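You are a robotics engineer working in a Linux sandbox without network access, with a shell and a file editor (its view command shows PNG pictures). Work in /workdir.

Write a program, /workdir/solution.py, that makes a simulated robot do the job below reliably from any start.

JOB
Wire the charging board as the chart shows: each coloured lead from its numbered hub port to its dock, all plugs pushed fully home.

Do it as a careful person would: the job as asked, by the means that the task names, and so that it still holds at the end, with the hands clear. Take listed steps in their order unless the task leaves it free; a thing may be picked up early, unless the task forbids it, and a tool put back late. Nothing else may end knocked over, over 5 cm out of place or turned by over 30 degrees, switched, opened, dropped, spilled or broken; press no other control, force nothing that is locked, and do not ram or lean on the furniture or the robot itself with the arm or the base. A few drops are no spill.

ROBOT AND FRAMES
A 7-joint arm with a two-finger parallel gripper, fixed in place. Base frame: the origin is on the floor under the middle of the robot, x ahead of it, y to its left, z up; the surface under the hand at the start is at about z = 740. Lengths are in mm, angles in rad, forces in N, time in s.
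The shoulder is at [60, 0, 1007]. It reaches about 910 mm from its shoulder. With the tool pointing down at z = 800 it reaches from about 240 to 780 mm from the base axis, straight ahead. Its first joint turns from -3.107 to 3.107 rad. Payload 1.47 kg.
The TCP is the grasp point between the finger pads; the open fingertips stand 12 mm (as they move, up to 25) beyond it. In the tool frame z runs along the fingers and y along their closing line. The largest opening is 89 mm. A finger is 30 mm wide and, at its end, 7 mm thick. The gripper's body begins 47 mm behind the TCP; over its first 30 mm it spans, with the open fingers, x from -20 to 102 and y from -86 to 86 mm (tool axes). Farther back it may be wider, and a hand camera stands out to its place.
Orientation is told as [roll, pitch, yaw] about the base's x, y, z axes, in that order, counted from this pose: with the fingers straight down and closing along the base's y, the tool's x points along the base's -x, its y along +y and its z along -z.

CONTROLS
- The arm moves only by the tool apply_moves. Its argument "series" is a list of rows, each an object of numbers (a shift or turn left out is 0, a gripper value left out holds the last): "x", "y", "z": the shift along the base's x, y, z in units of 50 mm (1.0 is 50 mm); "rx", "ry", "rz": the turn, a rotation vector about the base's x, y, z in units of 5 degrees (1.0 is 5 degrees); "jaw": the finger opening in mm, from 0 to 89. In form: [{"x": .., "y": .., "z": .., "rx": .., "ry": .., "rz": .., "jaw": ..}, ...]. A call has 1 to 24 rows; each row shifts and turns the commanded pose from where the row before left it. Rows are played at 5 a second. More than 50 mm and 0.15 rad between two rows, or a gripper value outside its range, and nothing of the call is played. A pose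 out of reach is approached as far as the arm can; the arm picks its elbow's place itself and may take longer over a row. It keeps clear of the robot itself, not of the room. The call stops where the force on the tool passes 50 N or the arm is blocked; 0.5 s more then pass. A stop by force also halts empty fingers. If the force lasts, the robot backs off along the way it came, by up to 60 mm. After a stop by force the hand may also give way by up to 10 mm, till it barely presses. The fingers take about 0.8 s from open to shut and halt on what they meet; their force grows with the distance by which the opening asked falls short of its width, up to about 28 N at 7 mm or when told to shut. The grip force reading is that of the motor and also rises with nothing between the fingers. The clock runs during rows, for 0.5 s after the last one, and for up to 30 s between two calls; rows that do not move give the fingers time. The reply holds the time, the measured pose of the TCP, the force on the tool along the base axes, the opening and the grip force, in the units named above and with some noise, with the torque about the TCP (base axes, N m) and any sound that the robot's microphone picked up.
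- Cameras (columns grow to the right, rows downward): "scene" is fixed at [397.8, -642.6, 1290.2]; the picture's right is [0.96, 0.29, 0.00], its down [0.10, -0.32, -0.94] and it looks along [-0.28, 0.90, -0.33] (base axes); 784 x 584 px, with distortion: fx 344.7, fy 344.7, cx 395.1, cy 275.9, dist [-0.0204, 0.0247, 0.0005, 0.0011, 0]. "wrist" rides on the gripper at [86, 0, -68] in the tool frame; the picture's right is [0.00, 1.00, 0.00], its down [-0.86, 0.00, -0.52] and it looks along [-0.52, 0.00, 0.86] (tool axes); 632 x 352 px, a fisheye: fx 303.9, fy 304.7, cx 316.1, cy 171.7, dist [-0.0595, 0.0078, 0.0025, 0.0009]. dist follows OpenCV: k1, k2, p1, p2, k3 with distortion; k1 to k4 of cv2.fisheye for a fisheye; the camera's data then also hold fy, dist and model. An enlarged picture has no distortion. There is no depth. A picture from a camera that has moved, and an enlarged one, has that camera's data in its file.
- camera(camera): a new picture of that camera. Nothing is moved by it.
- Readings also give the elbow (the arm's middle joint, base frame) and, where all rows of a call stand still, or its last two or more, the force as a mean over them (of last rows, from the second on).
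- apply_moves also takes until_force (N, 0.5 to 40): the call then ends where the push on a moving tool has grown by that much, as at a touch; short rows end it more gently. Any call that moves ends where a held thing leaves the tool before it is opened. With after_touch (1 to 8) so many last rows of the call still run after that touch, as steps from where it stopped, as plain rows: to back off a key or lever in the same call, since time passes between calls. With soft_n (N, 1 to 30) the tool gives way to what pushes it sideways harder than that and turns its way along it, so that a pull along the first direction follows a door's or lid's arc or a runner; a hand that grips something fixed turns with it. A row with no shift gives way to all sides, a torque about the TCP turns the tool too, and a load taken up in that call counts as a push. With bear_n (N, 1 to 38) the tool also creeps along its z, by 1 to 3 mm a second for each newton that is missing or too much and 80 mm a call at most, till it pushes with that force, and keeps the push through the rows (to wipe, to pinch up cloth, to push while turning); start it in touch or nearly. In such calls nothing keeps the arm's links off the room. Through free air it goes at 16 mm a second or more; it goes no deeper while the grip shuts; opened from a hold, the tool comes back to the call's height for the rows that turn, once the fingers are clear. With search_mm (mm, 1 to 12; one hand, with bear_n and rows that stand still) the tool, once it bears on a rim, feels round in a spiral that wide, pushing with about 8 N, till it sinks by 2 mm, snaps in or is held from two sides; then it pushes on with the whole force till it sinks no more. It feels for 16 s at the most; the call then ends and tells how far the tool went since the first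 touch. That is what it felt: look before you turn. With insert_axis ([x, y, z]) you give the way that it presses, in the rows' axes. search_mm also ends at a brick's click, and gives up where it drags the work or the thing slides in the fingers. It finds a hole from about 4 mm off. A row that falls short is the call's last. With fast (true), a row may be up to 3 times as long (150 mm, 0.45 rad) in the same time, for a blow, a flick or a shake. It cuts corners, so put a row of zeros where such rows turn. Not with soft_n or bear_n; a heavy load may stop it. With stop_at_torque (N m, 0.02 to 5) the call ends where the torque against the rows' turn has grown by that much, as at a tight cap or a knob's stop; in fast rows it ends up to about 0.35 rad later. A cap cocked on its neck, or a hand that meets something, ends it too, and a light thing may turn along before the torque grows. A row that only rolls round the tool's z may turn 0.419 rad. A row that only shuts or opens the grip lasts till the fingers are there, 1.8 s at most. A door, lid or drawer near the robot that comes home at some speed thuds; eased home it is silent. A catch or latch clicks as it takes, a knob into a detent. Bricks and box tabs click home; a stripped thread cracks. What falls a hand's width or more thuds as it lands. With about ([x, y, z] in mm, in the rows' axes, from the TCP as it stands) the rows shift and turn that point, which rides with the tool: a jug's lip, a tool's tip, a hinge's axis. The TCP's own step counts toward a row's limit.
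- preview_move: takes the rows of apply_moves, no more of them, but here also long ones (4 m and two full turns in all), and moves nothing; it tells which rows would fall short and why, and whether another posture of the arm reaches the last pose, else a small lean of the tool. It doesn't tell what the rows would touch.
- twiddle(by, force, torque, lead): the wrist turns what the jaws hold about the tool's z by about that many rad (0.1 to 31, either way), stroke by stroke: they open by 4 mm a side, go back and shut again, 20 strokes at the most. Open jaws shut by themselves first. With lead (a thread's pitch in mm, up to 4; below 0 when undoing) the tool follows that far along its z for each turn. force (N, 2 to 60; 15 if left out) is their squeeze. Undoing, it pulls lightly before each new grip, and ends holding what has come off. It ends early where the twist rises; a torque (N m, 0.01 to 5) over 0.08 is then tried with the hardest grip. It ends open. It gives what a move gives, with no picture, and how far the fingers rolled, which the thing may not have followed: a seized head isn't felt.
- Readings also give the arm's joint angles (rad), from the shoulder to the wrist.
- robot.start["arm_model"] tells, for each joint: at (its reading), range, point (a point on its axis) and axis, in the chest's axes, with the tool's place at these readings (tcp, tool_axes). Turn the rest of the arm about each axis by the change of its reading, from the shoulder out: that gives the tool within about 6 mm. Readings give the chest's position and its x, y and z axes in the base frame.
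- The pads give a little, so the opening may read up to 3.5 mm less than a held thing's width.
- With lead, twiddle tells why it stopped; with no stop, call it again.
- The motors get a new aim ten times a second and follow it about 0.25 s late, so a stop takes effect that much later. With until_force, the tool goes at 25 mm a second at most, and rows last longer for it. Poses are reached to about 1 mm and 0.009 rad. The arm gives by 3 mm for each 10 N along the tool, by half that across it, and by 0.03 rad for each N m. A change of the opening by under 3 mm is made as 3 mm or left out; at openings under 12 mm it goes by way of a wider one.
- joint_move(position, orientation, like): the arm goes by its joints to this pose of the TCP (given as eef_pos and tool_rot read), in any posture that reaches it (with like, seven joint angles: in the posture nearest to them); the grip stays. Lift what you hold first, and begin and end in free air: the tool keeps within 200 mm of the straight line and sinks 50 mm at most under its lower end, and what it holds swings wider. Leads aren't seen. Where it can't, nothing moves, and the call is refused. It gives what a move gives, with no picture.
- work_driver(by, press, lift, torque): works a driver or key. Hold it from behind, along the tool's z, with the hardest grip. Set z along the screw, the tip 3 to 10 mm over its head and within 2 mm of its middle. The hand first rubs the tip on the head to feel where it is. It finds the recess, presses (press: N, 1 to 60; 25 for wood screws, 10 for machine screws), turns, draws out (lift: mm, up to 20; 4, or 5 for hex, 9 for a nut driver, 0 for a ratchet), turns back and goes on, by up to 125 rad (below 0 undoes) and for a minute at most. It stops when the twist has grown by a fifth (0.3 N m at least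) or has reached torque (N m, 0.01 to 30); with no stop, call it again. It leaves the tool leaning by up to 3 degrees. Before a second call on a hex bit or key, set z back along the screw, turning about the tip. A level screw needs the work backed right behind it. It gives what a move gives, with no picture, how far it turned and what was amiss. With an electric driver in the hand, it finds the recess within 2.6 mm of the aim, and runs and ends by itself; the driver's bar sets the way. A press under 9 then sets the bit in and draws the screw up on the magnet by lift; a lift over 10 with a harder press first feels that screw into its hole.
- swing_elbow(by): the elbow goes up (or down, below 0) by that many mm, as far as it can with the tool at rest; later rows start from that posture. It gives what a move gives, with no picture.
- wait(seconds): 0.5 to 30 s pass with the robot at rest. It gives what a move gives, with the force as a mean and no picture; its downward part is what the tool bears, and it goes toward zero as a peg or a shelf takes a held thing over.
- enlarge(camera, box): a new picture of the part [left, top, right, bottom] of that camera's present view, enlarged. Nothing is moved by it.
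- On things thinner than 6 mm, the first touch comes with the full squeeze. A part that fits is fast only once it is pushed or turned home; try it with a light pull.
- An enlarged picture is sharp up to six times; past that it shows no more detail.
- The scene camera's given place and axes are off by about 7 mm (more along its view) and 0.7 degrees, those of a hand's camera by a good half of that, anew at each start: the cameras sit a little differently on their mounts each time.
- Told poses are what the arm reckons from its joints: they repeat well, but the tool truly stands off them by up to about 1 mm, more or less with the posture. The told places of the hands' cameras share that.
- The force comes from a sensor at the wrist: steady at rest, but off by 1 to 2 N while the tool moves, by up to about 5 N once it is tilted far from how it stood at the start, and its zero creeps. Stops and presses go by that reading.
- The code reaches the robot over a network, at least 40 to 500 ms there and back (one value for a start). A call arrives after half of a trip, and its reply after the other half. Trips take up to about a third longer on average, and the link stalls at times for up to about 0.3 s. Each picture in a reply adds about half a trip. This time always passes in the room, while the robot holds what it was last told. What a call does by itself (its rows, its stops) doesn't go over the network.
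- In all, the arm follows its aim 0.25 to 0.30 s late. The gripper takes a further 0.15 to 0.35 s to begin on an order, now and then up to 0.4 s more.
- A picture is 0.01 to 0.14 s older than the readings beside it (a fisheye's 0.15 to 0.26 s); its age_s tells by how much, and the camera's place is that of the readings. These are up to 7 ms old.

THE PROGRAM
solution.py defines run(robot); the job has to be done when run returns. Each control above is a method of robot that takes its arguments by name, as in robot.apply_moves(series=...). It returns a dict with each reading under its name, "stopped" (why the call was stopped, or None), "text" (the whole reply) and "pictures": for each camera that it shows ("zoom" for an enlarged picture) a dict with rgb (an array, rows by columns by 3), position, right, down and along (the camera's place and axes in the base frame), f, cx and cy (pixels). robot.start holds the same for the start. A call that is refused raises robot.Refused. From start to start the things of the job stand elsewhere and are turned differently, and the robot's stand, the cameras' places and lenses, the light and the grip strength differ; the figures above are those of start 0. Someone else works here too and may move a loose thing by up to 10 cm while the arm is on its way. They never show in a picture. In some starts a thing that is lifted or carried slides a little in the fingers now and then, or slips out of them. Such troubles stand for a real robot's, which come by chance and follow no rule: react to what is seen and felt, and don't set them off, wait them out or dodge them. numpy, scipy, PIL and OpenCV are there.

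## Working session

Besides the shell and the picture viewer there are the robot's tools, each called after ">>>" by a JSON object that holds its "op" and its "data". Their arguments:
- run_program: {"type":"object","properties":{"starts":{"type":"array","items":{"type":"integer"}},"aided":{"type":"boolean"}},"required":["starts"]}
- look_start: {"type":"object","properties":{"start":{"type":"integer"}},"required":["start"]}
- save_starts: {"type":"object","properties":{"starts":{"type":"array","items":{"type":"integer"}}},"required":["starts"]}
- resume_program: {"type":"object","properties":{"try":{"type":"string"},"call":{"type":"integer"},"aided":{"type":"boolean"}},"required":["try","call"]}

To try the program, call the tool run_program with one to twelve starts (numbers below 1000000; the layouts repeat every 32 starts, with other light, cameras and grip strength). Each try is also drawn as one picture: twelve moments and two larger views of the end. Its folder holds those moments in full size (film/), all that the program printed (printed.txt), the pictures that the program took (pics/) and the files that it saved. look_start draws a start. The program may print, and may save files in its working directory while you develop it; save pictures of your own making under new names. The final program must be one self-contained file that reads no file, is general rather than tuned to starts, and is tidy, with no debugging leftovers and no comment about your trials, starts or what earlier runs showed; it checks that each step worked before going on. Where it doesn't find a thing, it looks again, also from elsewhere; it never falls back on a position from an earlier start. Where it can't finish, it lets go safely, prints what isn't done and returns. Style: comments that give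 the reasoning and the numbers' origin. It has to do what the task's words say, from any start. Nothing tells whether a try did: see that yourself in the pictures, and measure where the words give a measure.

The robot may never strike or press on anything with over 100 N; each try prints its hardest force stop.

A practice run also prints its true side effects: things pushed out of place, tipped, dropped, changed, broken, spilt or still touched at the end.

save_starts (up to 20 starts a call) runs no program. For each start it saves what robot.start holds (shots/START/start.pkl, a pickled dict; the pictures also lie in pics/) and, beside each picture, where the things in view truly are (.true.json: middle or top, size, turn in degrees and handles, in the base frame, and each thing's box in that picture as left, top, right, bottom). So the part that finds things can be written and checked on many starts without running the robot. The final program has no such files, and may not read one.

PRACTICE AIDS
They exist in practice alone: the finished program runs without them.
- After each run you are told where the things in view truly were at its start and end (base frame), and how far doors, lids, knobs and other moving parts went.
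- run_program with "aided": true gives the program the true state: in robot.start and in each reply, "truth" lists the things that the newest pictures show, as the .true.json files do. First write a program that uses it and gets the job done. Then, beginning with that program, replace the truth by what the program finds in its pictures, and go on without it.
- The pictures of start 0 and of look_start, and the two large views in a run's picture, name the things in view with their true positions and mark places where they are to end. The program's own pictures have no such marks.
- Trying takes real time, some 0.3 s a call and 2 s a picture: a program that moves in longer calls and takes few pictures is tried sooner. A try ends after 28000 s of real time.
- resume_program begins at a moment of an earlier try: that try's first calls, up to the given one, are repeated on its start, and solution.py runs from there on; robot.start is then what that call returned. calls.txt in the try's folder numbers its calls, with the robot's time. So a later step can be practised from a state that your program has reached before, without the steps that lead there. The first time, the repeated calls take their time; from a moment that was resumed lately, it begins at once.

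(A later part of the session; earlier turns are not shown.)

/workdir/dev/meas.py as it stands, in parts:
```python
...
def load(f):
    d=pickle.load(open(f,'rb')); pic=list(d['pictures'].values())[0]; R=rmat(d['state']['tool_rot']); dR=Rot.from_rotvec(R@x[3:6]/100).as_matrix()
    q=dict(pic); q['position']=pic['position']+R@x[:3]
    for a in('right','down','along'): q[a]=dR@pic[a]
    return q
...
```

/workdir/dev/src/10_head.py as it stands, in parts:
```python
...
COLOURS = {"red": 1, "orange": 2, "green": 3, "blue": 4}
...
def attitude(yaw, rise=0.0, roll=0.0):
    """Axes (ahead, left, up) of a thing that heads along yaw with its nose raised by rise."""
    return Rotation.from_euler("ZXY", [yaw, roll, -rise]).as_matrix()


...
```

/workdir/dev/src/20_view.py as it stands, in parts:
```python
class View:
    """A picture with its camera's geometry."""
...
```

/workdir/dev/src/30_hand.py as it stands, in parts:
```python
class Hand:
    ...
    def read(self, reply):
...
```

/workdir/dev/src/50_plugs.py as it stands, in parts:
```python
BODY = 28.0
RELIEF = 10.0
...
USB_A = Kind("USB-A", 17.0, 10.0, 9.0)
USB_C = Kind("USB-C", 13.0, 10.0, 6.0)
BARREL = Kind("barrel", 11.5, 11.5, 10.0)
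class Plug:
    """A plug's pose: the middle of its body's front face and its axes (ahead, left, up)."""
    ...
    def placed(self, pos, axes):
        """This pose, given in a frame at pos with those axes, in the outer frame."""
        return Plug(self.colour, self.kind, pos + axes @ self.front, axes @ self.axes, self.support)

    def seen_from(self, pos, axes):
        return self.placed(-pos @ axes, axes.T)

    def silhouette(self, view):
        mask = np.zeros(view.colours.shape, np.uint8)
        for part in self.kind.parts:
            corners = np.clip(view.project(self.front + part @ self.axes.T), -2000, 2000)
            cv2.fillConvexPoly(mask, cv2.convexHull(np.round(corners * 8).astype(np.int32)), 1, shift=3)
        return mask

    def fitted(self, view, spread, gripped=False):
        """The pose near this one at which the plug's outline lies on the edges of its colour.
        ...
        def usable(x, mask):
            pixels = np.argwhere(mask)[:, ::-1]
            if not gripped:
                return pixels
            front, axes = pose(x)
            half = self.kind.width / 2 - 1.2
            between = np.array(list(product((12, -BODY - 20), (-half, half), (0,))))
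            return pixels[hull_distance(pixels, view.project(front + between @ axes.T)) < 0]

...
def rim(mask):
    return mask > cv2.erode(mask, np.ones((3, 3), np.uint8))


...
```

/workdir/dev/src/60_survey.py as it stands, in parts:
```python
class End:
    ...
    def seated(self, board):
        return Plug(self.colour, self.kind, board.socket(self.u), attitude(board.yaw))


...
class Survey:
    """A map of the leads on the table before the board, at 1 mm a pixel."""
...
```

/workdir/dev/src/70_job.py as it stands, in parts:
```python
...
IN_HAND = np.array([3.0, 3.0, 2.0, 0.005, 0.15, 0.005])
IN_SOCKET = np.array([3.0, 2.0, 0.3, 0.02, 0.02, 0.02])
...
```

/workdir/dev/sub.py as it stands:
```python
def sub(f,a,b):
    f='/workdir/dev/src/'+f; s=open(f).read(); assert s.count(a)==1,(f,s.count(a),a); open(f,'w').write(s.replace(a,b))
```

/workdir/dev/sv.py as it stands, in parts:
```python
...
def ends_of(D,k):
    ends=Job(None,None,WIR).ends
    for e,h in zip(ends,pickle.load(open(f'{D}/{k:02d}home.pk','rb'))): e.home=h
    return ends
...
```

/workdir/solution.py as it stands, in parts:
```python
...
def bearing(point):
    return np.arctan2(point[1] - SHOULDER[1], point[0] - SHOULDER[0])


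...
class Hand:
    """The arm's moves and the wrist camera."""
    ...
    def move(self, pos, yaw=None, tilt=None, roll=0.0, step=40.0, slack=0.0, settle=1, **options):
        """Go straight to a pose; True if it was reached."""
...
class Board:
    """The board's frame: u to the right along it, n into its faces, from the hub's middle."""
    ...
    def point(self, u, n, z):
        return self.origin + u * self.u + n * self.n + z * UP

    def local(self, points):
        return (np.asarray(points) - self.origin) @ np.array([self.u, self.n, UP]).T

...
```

View /workdir/dev/v.jpg

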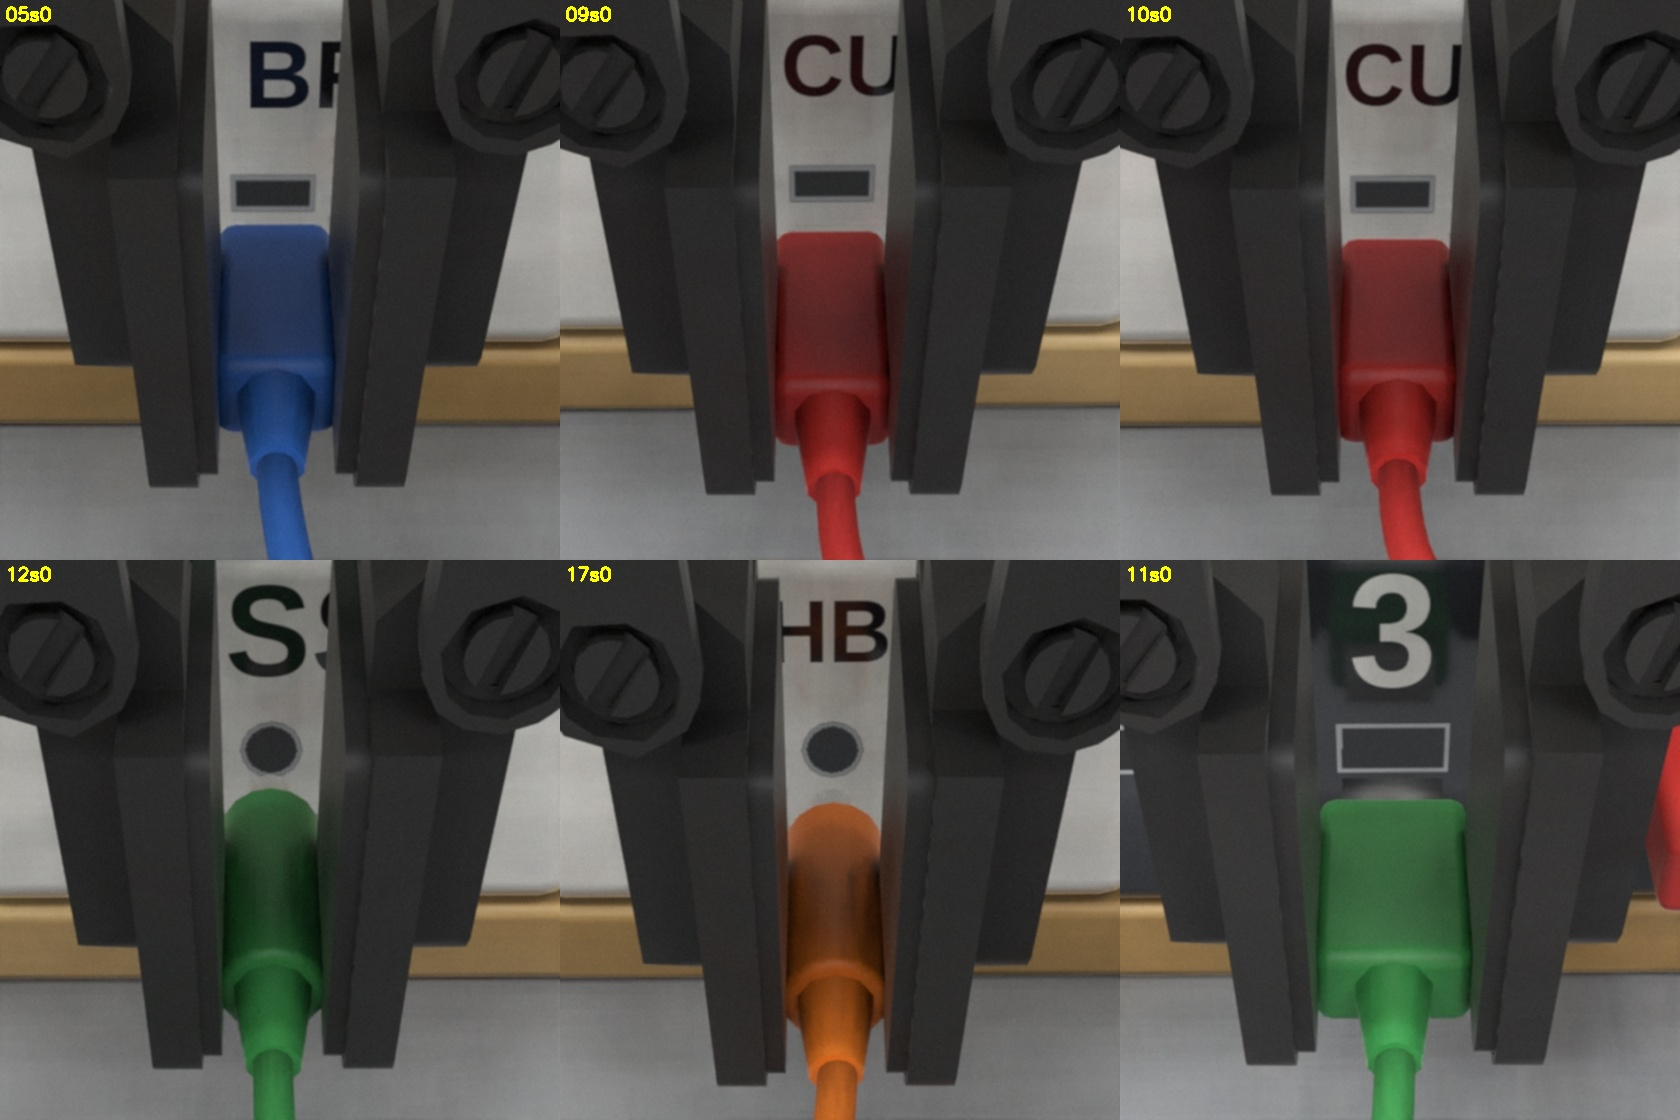

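```bash
cd /workdir; cat dev/sv.py; cat > dev/t_hand.py <<'E'
import sys,glob,pickle
exec(''.join(open(f).read() for f in sorted(glob.glob('dev/src/*.py'))))
np.set_printoptions(precision=1,suppress=True,linewidth=200)
def loadv(f):
    d=pickle.load(open(f,'rb')); v=View(d['pictures']['x'],d['tool'],white=d['white']); v.centre,v.axes=d['centre'],d['axes']; return v,d
def draw(v,plug,S=560):
    im=v.rgb[:,:,::-1].copy(); k=S/im.shape[0]
    e=rim((v.colours==COLOURS[plug.colour]).astype(np.uint8)); im[e]=(255,255,255)
    im[rim(plug.silhouette(v))]=(0,255,255)
    im=im[::-1,::-1] if v.picture['down'][2]>0 else im
    im=cv2.resize(im,(S,S),interpolation=cv2.INTER_AREA); return im
if __name__=='__main__':
  ims=[]
  for nm,c,kind,tip in [('05s0','blue',USB_C,[27.1,0,-26.6]),('09s0','red',USB_C,[27.1,0,-25.5]),('10s0','red',USB_C,[26.7,0,-26.4]),('12s0','green',BARREL,[31,0,-26.4]),('17s0','orange',BARREL,[31.6,0,-24.7]),('11s0','green',USB_A,[29.8,0,-26.9])]:
    v,d=loadv(f'runs/014_start0/{nm}.pkl'); A=attitude(0,-.1)
    held=Plug(c,kind,np.array(tip)-A[:,0]*kind.tip,A)
    p=held.placed(d['pos'],d['hand']).fitted(v,IN_HAND,gripped=True); h=p.seen_from(d['pos'],d['hand'])
    print(nm,v.rgb.shape,round(p.support,2),h.tip,np.degrees(h.rise).round(1)); ims.append(draw(v,p))
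  cv2.imwrite('dev/v.jpg',np.vstack([np.hstack(ims[:3]),np.hstack(ims[3:])]))
E
python3 dev/t_hand.py
```

```text
import sys,glob,pickle,os,re
for f in sorted(glob.glob('dev/src/[1-7]*.py')): exec(''.join(l for l in open(f) if '#DEV' not in l))
np.set_printoptions(precision=1,suppress=True,linewidth=200)
WIR={1: ("blue", "face brush"), 2: ("orange", "toothbrush"), 3: ("green", "flosser"), 4: ("red", "lash curler")}
def loadv(f):
    d=pickle.load(open(f,'rb')); v=View(d['pictures']['x'],white=d['white']); v.centre=d['centre']; v.axes=d['axes']; v.tool=d['tool']; v.pos=d['pos']; v.hand=d['hand']; return v,Board(*d['board'])
def ends_of(D,k):
    ends=Job(None,None,WIR).ends
    for e,h in zip(ends,pickle.load(open(f'{D}/{k:02d}home.pk','rb'))): e.home=h
    return ends
def survey_of(D,k):
    V=[loadv(f'{D}/{k:02d}v{i}.pkl') for i in range(3)]; return Survey([v for v,_ in V],V[0][1],ends_of(D,k))
def ortho(D,k,step=1.6):
    V=[loadv(f'{D}/{k:02d}v{i}.pkl') for i in range(3)]; b=V[0][1]; us=span(-500,500,step); ns=span(-330,30,step)[::-1]
    G=grid(b.point(0,0,744),b.u,us,b.n,ns); near=np.argmin([abs(us-u) for u in Survey.STATIONS],0)
    im=np.choose(near[None,:,None],[v.sample(G,cv2.GaussianBlur(v.rgb,(0,0),step*.5)) for v,_ in V])[:,:,::-1].copy()
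    px=lambda u,n:(int((u+500)/step),int((30-n)/step))
    blk=[t for t in open(D+'/log.txt').read().split('--- ')[1:] if t.startswith(f'{k} ')]
    if blk:
        m=re.search(r'pull \[(.*?)\] (\S+) (\S+) \[(.*?)\]',blk[0])
        if m:
            a,c=[list(map(float,m.group(i).split())) for i in(1,4)]; cv2.arrowedLine(im,px(*a[:2]),px(*c[:2]),(255,255,255),1,cv2.LINE_AA,tipLength=.1)
        m=re.search(r'next: (.*?);',blk[0]); cv2.putText(im,m.group(1).replace(' lead to','')+(' TROUBLE' if 'TROUBLE' in blk[0] else ''),(80,im.shape[0]-6),0,.45,(255,255,255),1,cv2.LINE_AA)
    cv2.putText(im,f'{D.split("start")[1][-4:]}:{k}',(3,im.shape[0]-6),0,.45,(0,255,255),1,cv2.LINE_AA); return im
if __name__=='__main__':
    ims=[]; step=float(os.environ.get('STEP',1.6)); C=int(os.environ.get('C',3))
    for a in sys.argv[1:]:
        D,_,ks=a.partition(':'); D=D if '/' in D else sorted(glob.glob(f'runs/*_start{D}'))[-1]
        allk=sorted(int(os.path.basename(f)[:2]) for f in glob.glob(D+'/*home.pk'))
        ks=allk if not ks else [k for p in ks.split(',') for k in (range(int(p.split('-')[0]),int(p.split('-')[-1])+1)) if k in allk]
        ims+=[ortho(D,k,step) for k in ks]
    while len(ims)%C: ims.append(ims[0]*0)
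    cv2.imwrite('dev/v.jpg',np.vstack([np.hstack(ims[i:i+C]) for i in range(0,len(ims),C)]))
05s0 (632, 632, 3) 0.75 [ 29.2   0.3 -27.3] -6.9
09s0 (632, 632, 3) 0.51 [ 26.4   0.7 -23. ] 2.3
10s0 (632, 632, 3) 0.54 [ 25.7  -0.6 -23.9] 2.1
12s0 (632, 632, 3) 0.82 [ 32.2   0.  -26. ] -4.5
17s0 (632, 632, 3) 0.8 [ 31.8  -0.  -25.4] -5.5
11s0 (632, 632, 3) 0.9 [ 31.8   0.2 -26.6] -4.8
```

View /workdir/dev/v.jpg

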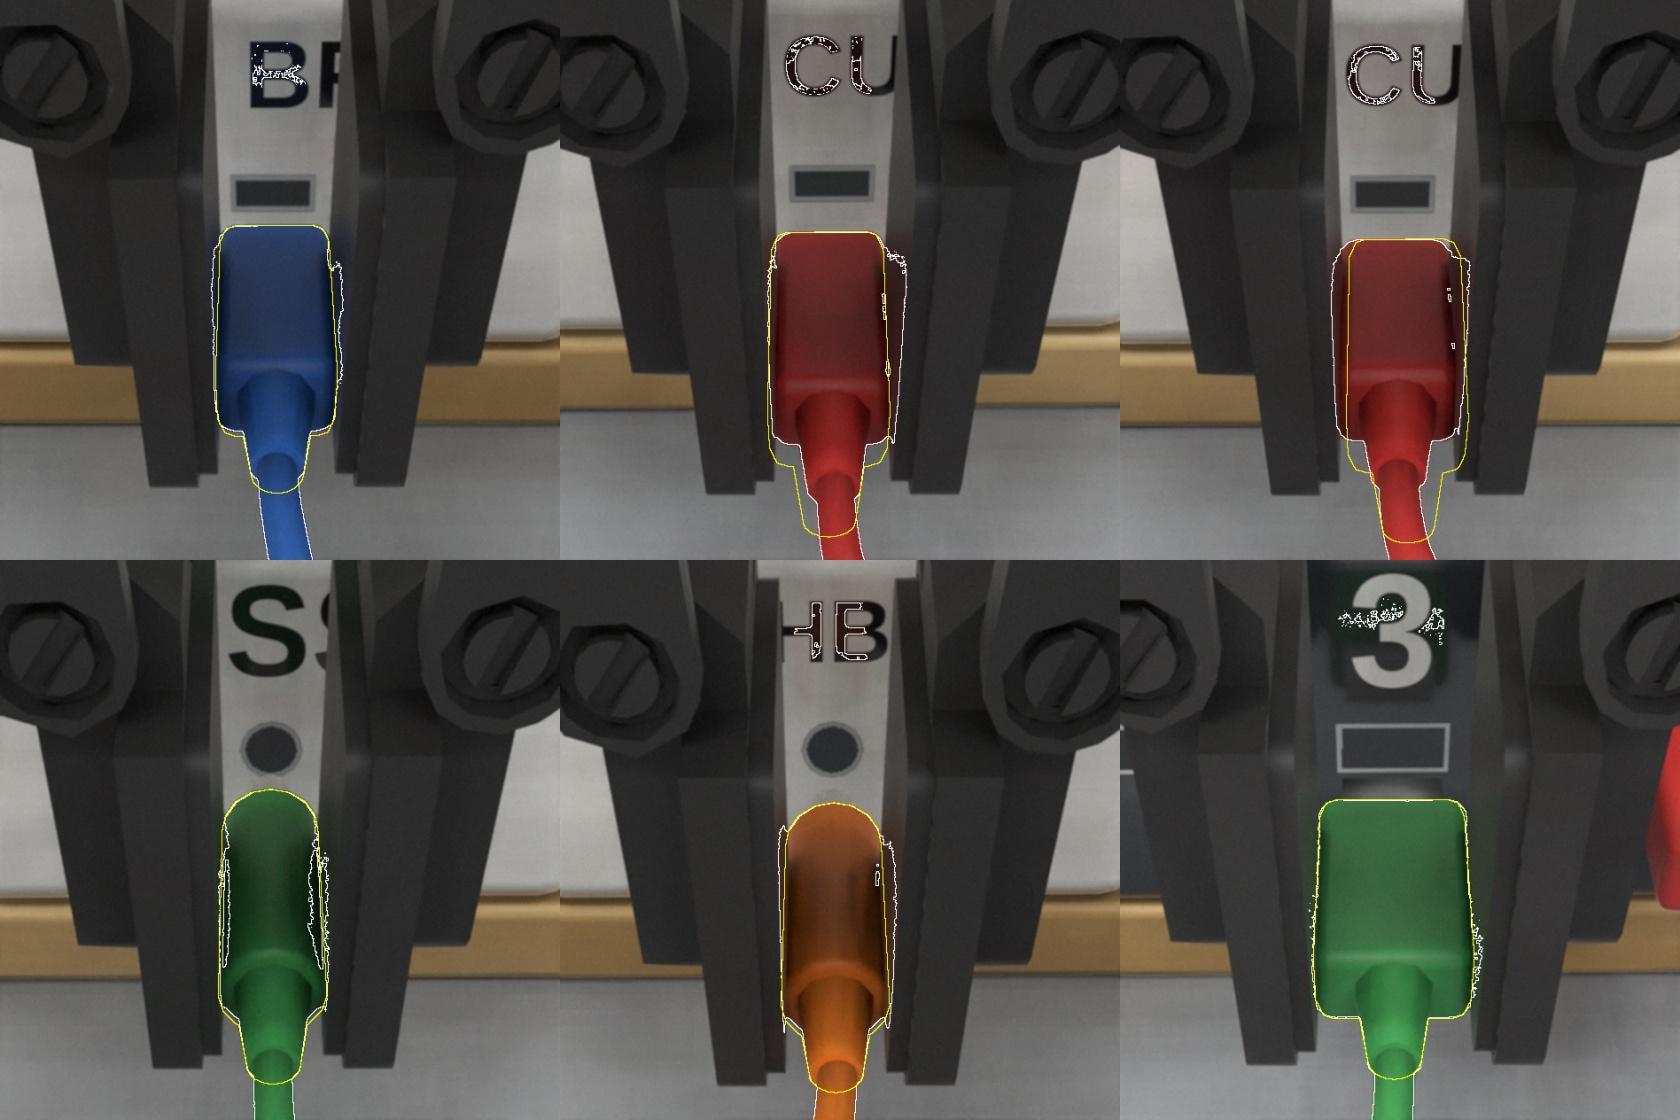

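```bash
cd /workdir; cat dev/sub.py; python3 - <<'E'
import sys; sys.path.insert(0,'dev')
from sub import sub
sub('50_plugs.py',"product((12, -BODY - 20), (-half, half), (0,))","product((12, -BODY - RELIEF), (-half, half), (0,))")
E
cat > dev/t_hand2.py <<'E'
exec(open('dev/t_hand.py').read().split("if __name__")[0])
rng=np.random.default_rng(0)
for nm,c,kind,tip in [('05s0','blue',USB_C,[27.1,0,-26.6]),('09s0','red',USB_C,[27.1,0,-25.5]),('10s0','red',USB_C,[26.7,0,-26.4]),('12s0','green',BARREL,[31,0,-26.4]),('17s0','orange',BARREL,[31.6,0,-24.7]),('11s0','green',USB_A,[29.8,0,-26.9])]:
    v,d=loadv(f'runs/014_start0/{nm}.pkl'); out=[]
    for dx,dz,dp in [(0,0,0),(4,0,0),(-4,0,0),(0,0,.15),(0,0,-.15),(0,2,0),(0,-2,0),(8,0,0),(-8,0,0)]:
        A=attitude(0,-.1); mid=np.array(tip)-A[:,0]*(kind.tip+14)+[dx,0,dz]; A=attitude(0,-.1+dp)
        held=Plug(c,kind,mid+A[:,0]*14,A)
        p=held.placed(d['pos'],d['hand']).fitted(v,IN_HAND,gripped=True); h=p.seen_from(d['pos'],d['hand'])
        out.append(f'{p.support:.2f} {h.tip} {np.degrees(h.rise):.0f}')
    print(nm,' | '.join(out))
E
python3 dev/t_hand2.py
```

```text
def sub(f,a,b):
    f='/workdir/dev/src/'+f; s=open(f).read(); assert s.count(a)==1,(f,s.count(a),a); open(f,'w').write(s.replace(a,b))
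05s0 1.00 [ 28.1   0.4 -26.9] -10 | 1.00 [ 29.    0.4 -27.5] -9 | 0.60 [ 28.4   0.4 -25.4] -7 | 1.00 [ 28.3   0.4 -27. ] -9 | 1.00 [ 27.8   0.4 -26.7] -10 | 1.00 [ 27.    0.4 -26.1] -11 | 1.00 [ 29.2   0.4 -27.6] -9 | 1.00 [ 30.    0.3 -28.1] -8 | 0.60 [ 27.4   0.4 -25. ] -8
09s0 1.00 [ 27.4   0.3 -25.7] -7 | 1.00 [ 28.3   0.3 -26.2] -6 | 1.00 [ 26.6   0.3 -25.1] -8 | 1.00 [ 27.7   0.3 -25.8] -7 | 1.00 [ 27.2   0.3 -25.5] -7 | 1.00 [ 26.4   0.3 -25. ] -8 | 1.00 [ 28.5   0.3 -26.4] -6 | 1.00 [ 29.1   0.2 -26.8] -6 | 0.61 [ 27.1   0.3 -23.8] -5
10s0 1.00 [ 26.7   0.5 -27.1] -11 | 1.00 [ 27.7   0.5 -27.8] -10 | 1.00 [ 26.    0.5 -26.5] -11 | 1.00 [ 27.    0.5 -27.2] -11 | 1.00 [ 26.4   0.5 -26.8] -11 | 1.00 [ 25.5   0.5 -26.2] -12 | 1.00 [ 28.    0.5 -28. ] -10 | 1.00 [ 28.8   0.4 -28.5] -9 | 0.60 [ 26.8   0.5 -24.8] -7
12s0 1.00 [ 31.6   0.  -26.1] -7 | 1.00 [ 32.6  -0.  -26.5] -5 | 1.00 [ 30.8   0.  -25.5] -7 | 0.99 [ 32.    0.  -26.1] -6 | 0.94 [ 31.8   0.  -25.8] -5 | 1.00 [ 30.4   0.  -25.5] -8 | 1.00 [ 32.8  -0.  -26.6] -5 | 0.91 [ 33.8  -0.  -26.8] -3 | 0.89 [ 30.5   0.  -25. ] -6
17s0 1.00 [ 31.1  -0.  -25.6] -8 | 1.00 [ 32.1  -0.  -26.1] -7 | 1.00 [ 30.1  -0.  -25. ] -9 | 1.00 [ 31.4  -0.  -25.7] -8 | 1.00 [ 30.7  -0.  -25.4] -9 | 1.00 [ 29.8  -0.  -24.9] -10 | 1.00 [ 32.3  -0.  -26.3] -7 | 1.00 [ 33.1  -0.  -26.7] -6 | 1.00 [ 29.4   0.  -24.5] -9
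11s0 1.00 [ 31.1   0.2 -26.2] -6 | 1.00 [ 31.9   0.2 -26.7] -5 | 1.00 [ 30.2   0.3 -25.7] -7 | 1.00 [ 31.3   0.2 -26.4] -6 | 1.00 [ 30.8   0.3 -26.1] -6 | 1.00 [ 30.1   0.3 -25.6] -7 | 1.00 [ 32.1   0.2 -26.8] -5 | 1.00 [ 32.7   0.2 -27.2] -4 | 0.61 [ 31.    0.2 -24.4] -3
```

```bash
cd /workdir; cat dev/src/{10,20,30,40}*.py > solution.py; cat >> solution.py <<'E'


import pickle
def run(robot):
    st=pickle.load(open('/workdir/shots/13/start.pkl','rb'))
    class R: start=st
    h=Hand(R); h.robot=robot; h.read(robot.start)
    b=Board(*pickle.load(open('/workdir/runs/014_start13/07v0.pkl','rb'))['board'])
    np.set_printoptions(precision=2,suppress=True,linewidth=200)
    def p(t): print(t,h.reply['clock'],b.local(h.pos).round(),round(h.yaw-b.yaw,2),np.array(h.reply['joint angles']),h.reply['elbow'],h.reply['stopped'])
    p('start')
    try: h.read(robot.swing_elbow(by=300)); p('swing'); print(h.reply['text'][:300])
    except robot.Refused as e: print('ref',e)
    pos=b.point(0,-180,1080); yaw=b.yaw+np.pi
    try:
        h.read(robot.joint_move(position=pos.tolist(),orientation=Rotation.from_matrix(attitude(yaw,-.31)).as_euler('xyz').tolist(),like=[bearing(pos),0,0,2,0,1.5,0])); p('joint'); print(h.reply['text'][:300])
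    except robot.Refused as e: print('ref',e)
    h.move(b.point(0,-140,900),b.yaw+np.pi,0); p('down')
    y=h.yaw
    h.move(h.pos,y+2.5); p('turn')
    h.read(robot.swing_elbow(by=300)); p('swing')
    h.move(h.pos,y); p('turn')
    h.move(h.pos,y-2.5); p('turn')
    h.read(robot.swing_elbow(by=300)); p('swing')
    h.move(h.pos,y-3.14,slack=1); p('turn')
    h.read(robot.swing_elbow(by=300)); p('swing')
    h.move(h.pos,y-2.5); p('turn')
    h.read(robot.swing_elbow(by=300)); p('swing')
    h.move(b.point(270,-180,1080),y,-.31); p('survey')
    h.read(robot.swing_elbow(by=300)); p('swing')
    h.move(b.point(0,-180,1080),y,-.31); p('survey')
    h.move(b.point(-270,-180,1080),y,-.31); p('survey')
    h.read(robot.swing_elbow(by=300)); p('swing')
E
```

```text
(no output)
```

>>> {"op": "resume_program", "data": {"try": "014_start13", "call": 151}}

```text
start 13: the program ran to its end; ended at 356 s after 17 calls; force stops 0; side effects: none; picture: runs/016_start13/film.png
truly, at the start (base frame, mm): blue lead middle [512.0, 131.0, 743.0]; blue plug middle [379.0, 144.0, 745.0], turned 72.0 degrees; blue plug middle [399.0, 200.0, 745.0], turned 72.0 degrees; orange lead middle [312.0, 456.0, 743.0]; orange plug middle [373.0, 338.0, 745.0], turned -140.0 degrees; orange plug middle [419.0, 377.0, 746.0], turned -140.0 degrees; green lead middle [189.0, 372.0, 743.0]; green plug middle [283.0, 278.0, 745.0], turned -122.0 degrees; green plug middle [315.0, 328.0, 746.0], turned -122.0 degrees; red lead middle [594.0, 204.0, 743.0]; red plug middle [478.0, 252.0, 745.0], turned 65.0 degrees; red plug middle [504.0, 306.0, 745.0], turned 65.0 degrees; lash curler middle [614.0, 320.0, 864.0], turned -46.0 degrees; water flosser middle [705.0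, 227.0, 907.0], turned -46.0 degrees
truly, at the end (base frame, mm): blue lead middle [294.0, 313.0, 752.0]; blue plug middle [400.0, 433.0, 780.0], turned -46.0 degrees; blue plug middle [419.0, 268.0, 745.0], turned -78.0 degrees; orange lead middle [43.0, 528.0, 743.0]; orange plug middle [129.0, 451.0, 745.0], turned -104.0 degrees; orange plug middle [196.0, 512.0, 746.0], turned -105.0 degrees; green lead middle [189.0, 372.0, 743.0]; green plug middle [283.0, 278.0, 745.0], turned -122.0 degrees; green plug middle [315.0, 328.0, 746.0], turned -122.0 degrees; red lead middle [594.0, 204.0, 743.0]; red plug middle [478.0, 252.0, 745.0], turned 65.0 degrees; red plug middle [504.0, 306.0, 745.0], turned 65.0 degrees; travel toothbrush middle [286.0, 657.0, 915.0], turned -46.0 degrees; face brush middle [374.0, 561.0, 853.0], turned -46.0 degrees
4 -1.88  2.03  0.24  1.23  1.34] [-45.9, 59.8, 1279.2] None
swing 318.6 [-199. -166. 1011.] -4.19 [ 3.05  0.44 -1.88  2.03  0.24  1.23  1.34] [-45.9, 59.8, 1279.2] None
clock: 318.6
eef_pos: [194.0, 426.4, 1010.6]
tool_rot: [0.0, 0.192, 2.869]
force: [-0.4, -0.3, 0.0]
torque: [0.05, -0.06, -0.01]
grip_width: 88.8
finger_force: 0.0
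joint angles: [3.053, 0.442, -1.881, 2.028, 0.243, 1.234, 1.34]
elbow: [-45.9, 59.8, 1279.2]
out of reach, approached as far as the arm 
joint 322.1 [  -0. -180. 1080.] -3.15 [ 0.78 -0.59  0.03  2.35  0.    1.07  0.04] [-25.1, -83.1, 1279.9] None
clock: 322.1
eef_pos: [322.1, 274.3, 1079.6]
tool_rot: [0.003, 0.307, -2.372]
force: [-0.1, -0.3, -0.5]
torque: [0.04, -0.03, 0.0]
grip_width: 88.8
finger_force: 0.1
joint angles: [0.782, -0.586, 0.028, 2.346, 0.002, 1.075, 0.037]
elbow: [-25.1, -83.1, 1279.9]
chest position: [0.1, -0.1, 1007.1]
che
down 323.9 [   1. -139.  900.] -3.14 [ 0.76 -0.08  0.04  2.33  0.01  0.88  0.02] [79.0, 20.9, 1303.0] None
turn 328.3 [   0. -139.  901.] -0.63 [ 0.82 -0.07 -0.02  2.33  0.    0.9  -2.48] [81.0, 21.1, 1302.9] None
swing 329.3 [   0. -140.  901.] -0.64 [ 0.82 -0.08 -0.02  2.33  0.    0.9  -2.48] [81.0, 21.1, 1302.9] None
turn 333.7 [   0. -139.  901.] -3.14 [ 0.69 -0.08  0.11  2.34  0.01  0.88  0.02] [77.9, 21.9, 1303.0] None
turn 338.2 [   0. -140.  901.] -5.64 [ 0.55 -0.08  0.25  2.33  0.02  0.89  2.51] [76.0, 24.9, 1303.1] None
swing 339.1 [   0. -140.  901.] -5.64 [ 0.55 -0.08  0.25  2.33  0.02  0.89  2.51] [76.0, 24.9, 1303.1] None
turn 341.2 [  -0. -140.  900.] -6.28 [-0.26 -0.16  1.04  2.33  0.18  0.9   3.03] [53.0, 49.0, 1301.1] None
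swing 342.1 [  -0. -139.  900.] -6.28 [-0.26 -0.15  1.04  2.33  0.17  0.9   3.03] [53.7, 49.1, 1300.9] None
turn 344.0 [   0. -139.  900.] -5.64 [-0.18 -0.13  0.96  2.33  0.14  0.9   2.42] [58.1, 43.9, 1300.8] None
swing 344.9 [   0. -139.  900.] -5.64 [-0.18 -0.13  0.96  2.33  0.14  0.9   2.42] [58.1, 43.9, 1300.8] None
survey 349.4 [ 270. -181. 1080.] -3.14 [ 0.06 -0.27  0.02  2.08  0.23  1.1  -0.77] [32.0, -1.1, 1303.0] None
swing 350.3 [ 270. -181. 1080.] -3.14 [ 0.06 -0.27  0.02  2.08  0.23  1.1  -0.77] [32.0, -0.0, 1303.0] None
survey 352.5 [  -1. -180. 1079.] -3.14 [ 0.23 -0.66  0.43  2.34  0.34  1.12 -0.26] [-83.9, -11.0, 1266.9] None
survey 354.8 [-271. -180. 1081.] -3.14 [ 0.28 -0.46  1.01  2.01  0.26  1.12  0.44] [-53.0, 12.9, 1282.0] None
swing 356.0 [-270. -180. 1080.] -3.14 [ 0.61 -0.31  0.78  2.02  0.04  1.09  0.6 ] [-5.0, 0.1, 1297.0] None
```

```bash
cd /workdir; cat > dev/t_seat.py <<'E'
exec(open('dev/sv.py').read().split("if __name__")[0])
D=sys.argv[1]
for k in sorted(int(os.path.basename(f)[:2]) for f in glob.glob(D+'/*home.pk')):
    V=[loadv(f'{D}/{k:02d}v{i}.pkl') for i in range(3)]; b=V[0][1]; out=[]
    for e in ends_of(D,k):
        v=V[np.argmin([abs(e.u-u) for u in Survey.STATIONS])][0]
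        p=e.seated(b).fitted(v,IN_SOCKET); 
        out.append(f"{'H' if e.home else '-'}{p.support:.2f}/{b.local(p.front)[1]:+.1f}")
    print(k,*out)
E
python3 dev/t_seat.py runs/014_start0
```

```text
1 -0.00/+0.0 -0.00/+0.0 -0.00/+0.0 -0.00/+0.0 -0.00/-0.0 -0.00/+0.0 -0.00/-0.0 -0.00/+0.0
2 H0.91/+1.4 -0.00/+0.0 -0.00/+0.0 -0.00/+0.0 -0.00/-0.0 -0.00/+0.0 -0.17/+1.3 -0.00/+0.0
3 H0.96/+1.6 -0.00/+0.0 -0.00/+0.0 -0.00/+0.0 -0.00/-0.0 -0.00/+0.0 -0.11/-8.5 -0.00/+0.0
4 H0.95/+1.2 -0.00/+0.0 -0.00/+0.0 -0.00/+0.0 -0.00/-0.0 -0.00/+0.0 -0.00/-0.0 -0.00/+0.0
5 H0.96/+1.1 -0.00/+0.0 -0.00/+0.0 -0.00/+0.0 -0.00/-0.0 -0.00/+0.0 -0.00/-0.0 -0.00/+0.0
6 H0.94/+1.5 H0.85/+0.2 -0.00/+0.0 -0.00/+0.0 -0.00/-0.0 -0.00/+0.0 -0.16/-0.9 -0.00/+0.0
7 H0.95/+1.4 H0.91/+0.0 -0.00/+0.0 -0.00/+0.0 -0.00/-0.0 -0.00/+0.0 -0.00/-0.0 -0.00/+0.0
8 H0.95/+1.5 H0.85/+0.5 -0.00/+0.0 -0.00/+0.0 -0.00/-0.0 -0.00/+0.0 H0.86/+1.8 -0.00/+0.0
9 H0.95/+1.4 H0.92/+0.1 -0.00/+0.0 -0.00/+0.0 -0.00/-0.0 -0.00/+0.0 H0.85/+1.8 -0.00/+0.0
10 H0.95/+1.7 H0.85/+0.1 -0.00/+0.0 -0.00/+0.0 -0.00/-0.0 -0.00/+0.0 H0.82/+1.9 -0.00/+0.0
11 H0.96/+1.4 H0.88/+0.4 -0.00/+0.0 -0.00/+0.0 -0.00/-0.0 -0.00/+0.0 H0.86/+1.8 H0.82/+0.7
12 H0.95/+1.4 H0.91/+0.1 -0.00/+0.0 -0.00/+0.0 H0.98/+1.7 -0.00/+0.0 H0.86/+1.8 H0.85/+0.2
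13 H0.94/+1.4 H0.93/-0.1 -0.00/+0.0 -0.00/+0.0 H0.98/+1.1 H0.89/-0.2 H0.86/+1.3 H0.87/-0.1
14 H0.94/+1.5 H0.94/+0.2 -0.00/+0.0 -0.00/+0.0 H0.99/+1.5 H0.87/+0.1 H0.87/+1.5 H0.88/+0.2
15 H0.95/+1.6 H0.85/+0.2 -0.00/+0.0 -0.00/+0.0 H0.98/+1.2 H0.87/-0.1 H0.83/+1.6 H0.85/-0.2
16 H0.95/+1.4 H0.85/+0.4 H0.82/+1.9 -0.00/+0.0 H0.98/+1.4 H0.88/+0.3 H0.85/+1.8 H0.87/+0.2
17 H0.94/+1.2 H0.92/+0.3 H0.92/+1.9 -0.00/+0.0 H0.99/+1.4 H0.89/-0.1 H0.87/+1.5 H0.87/-0.3
18 H0.96/+1.3 H0.86/+0.1 H0.89/+1.8 H0.97/+0.2 H0.97/+1.3 H0.84/+0.0 H0.83/+1.2 H0.86/+0.1
```

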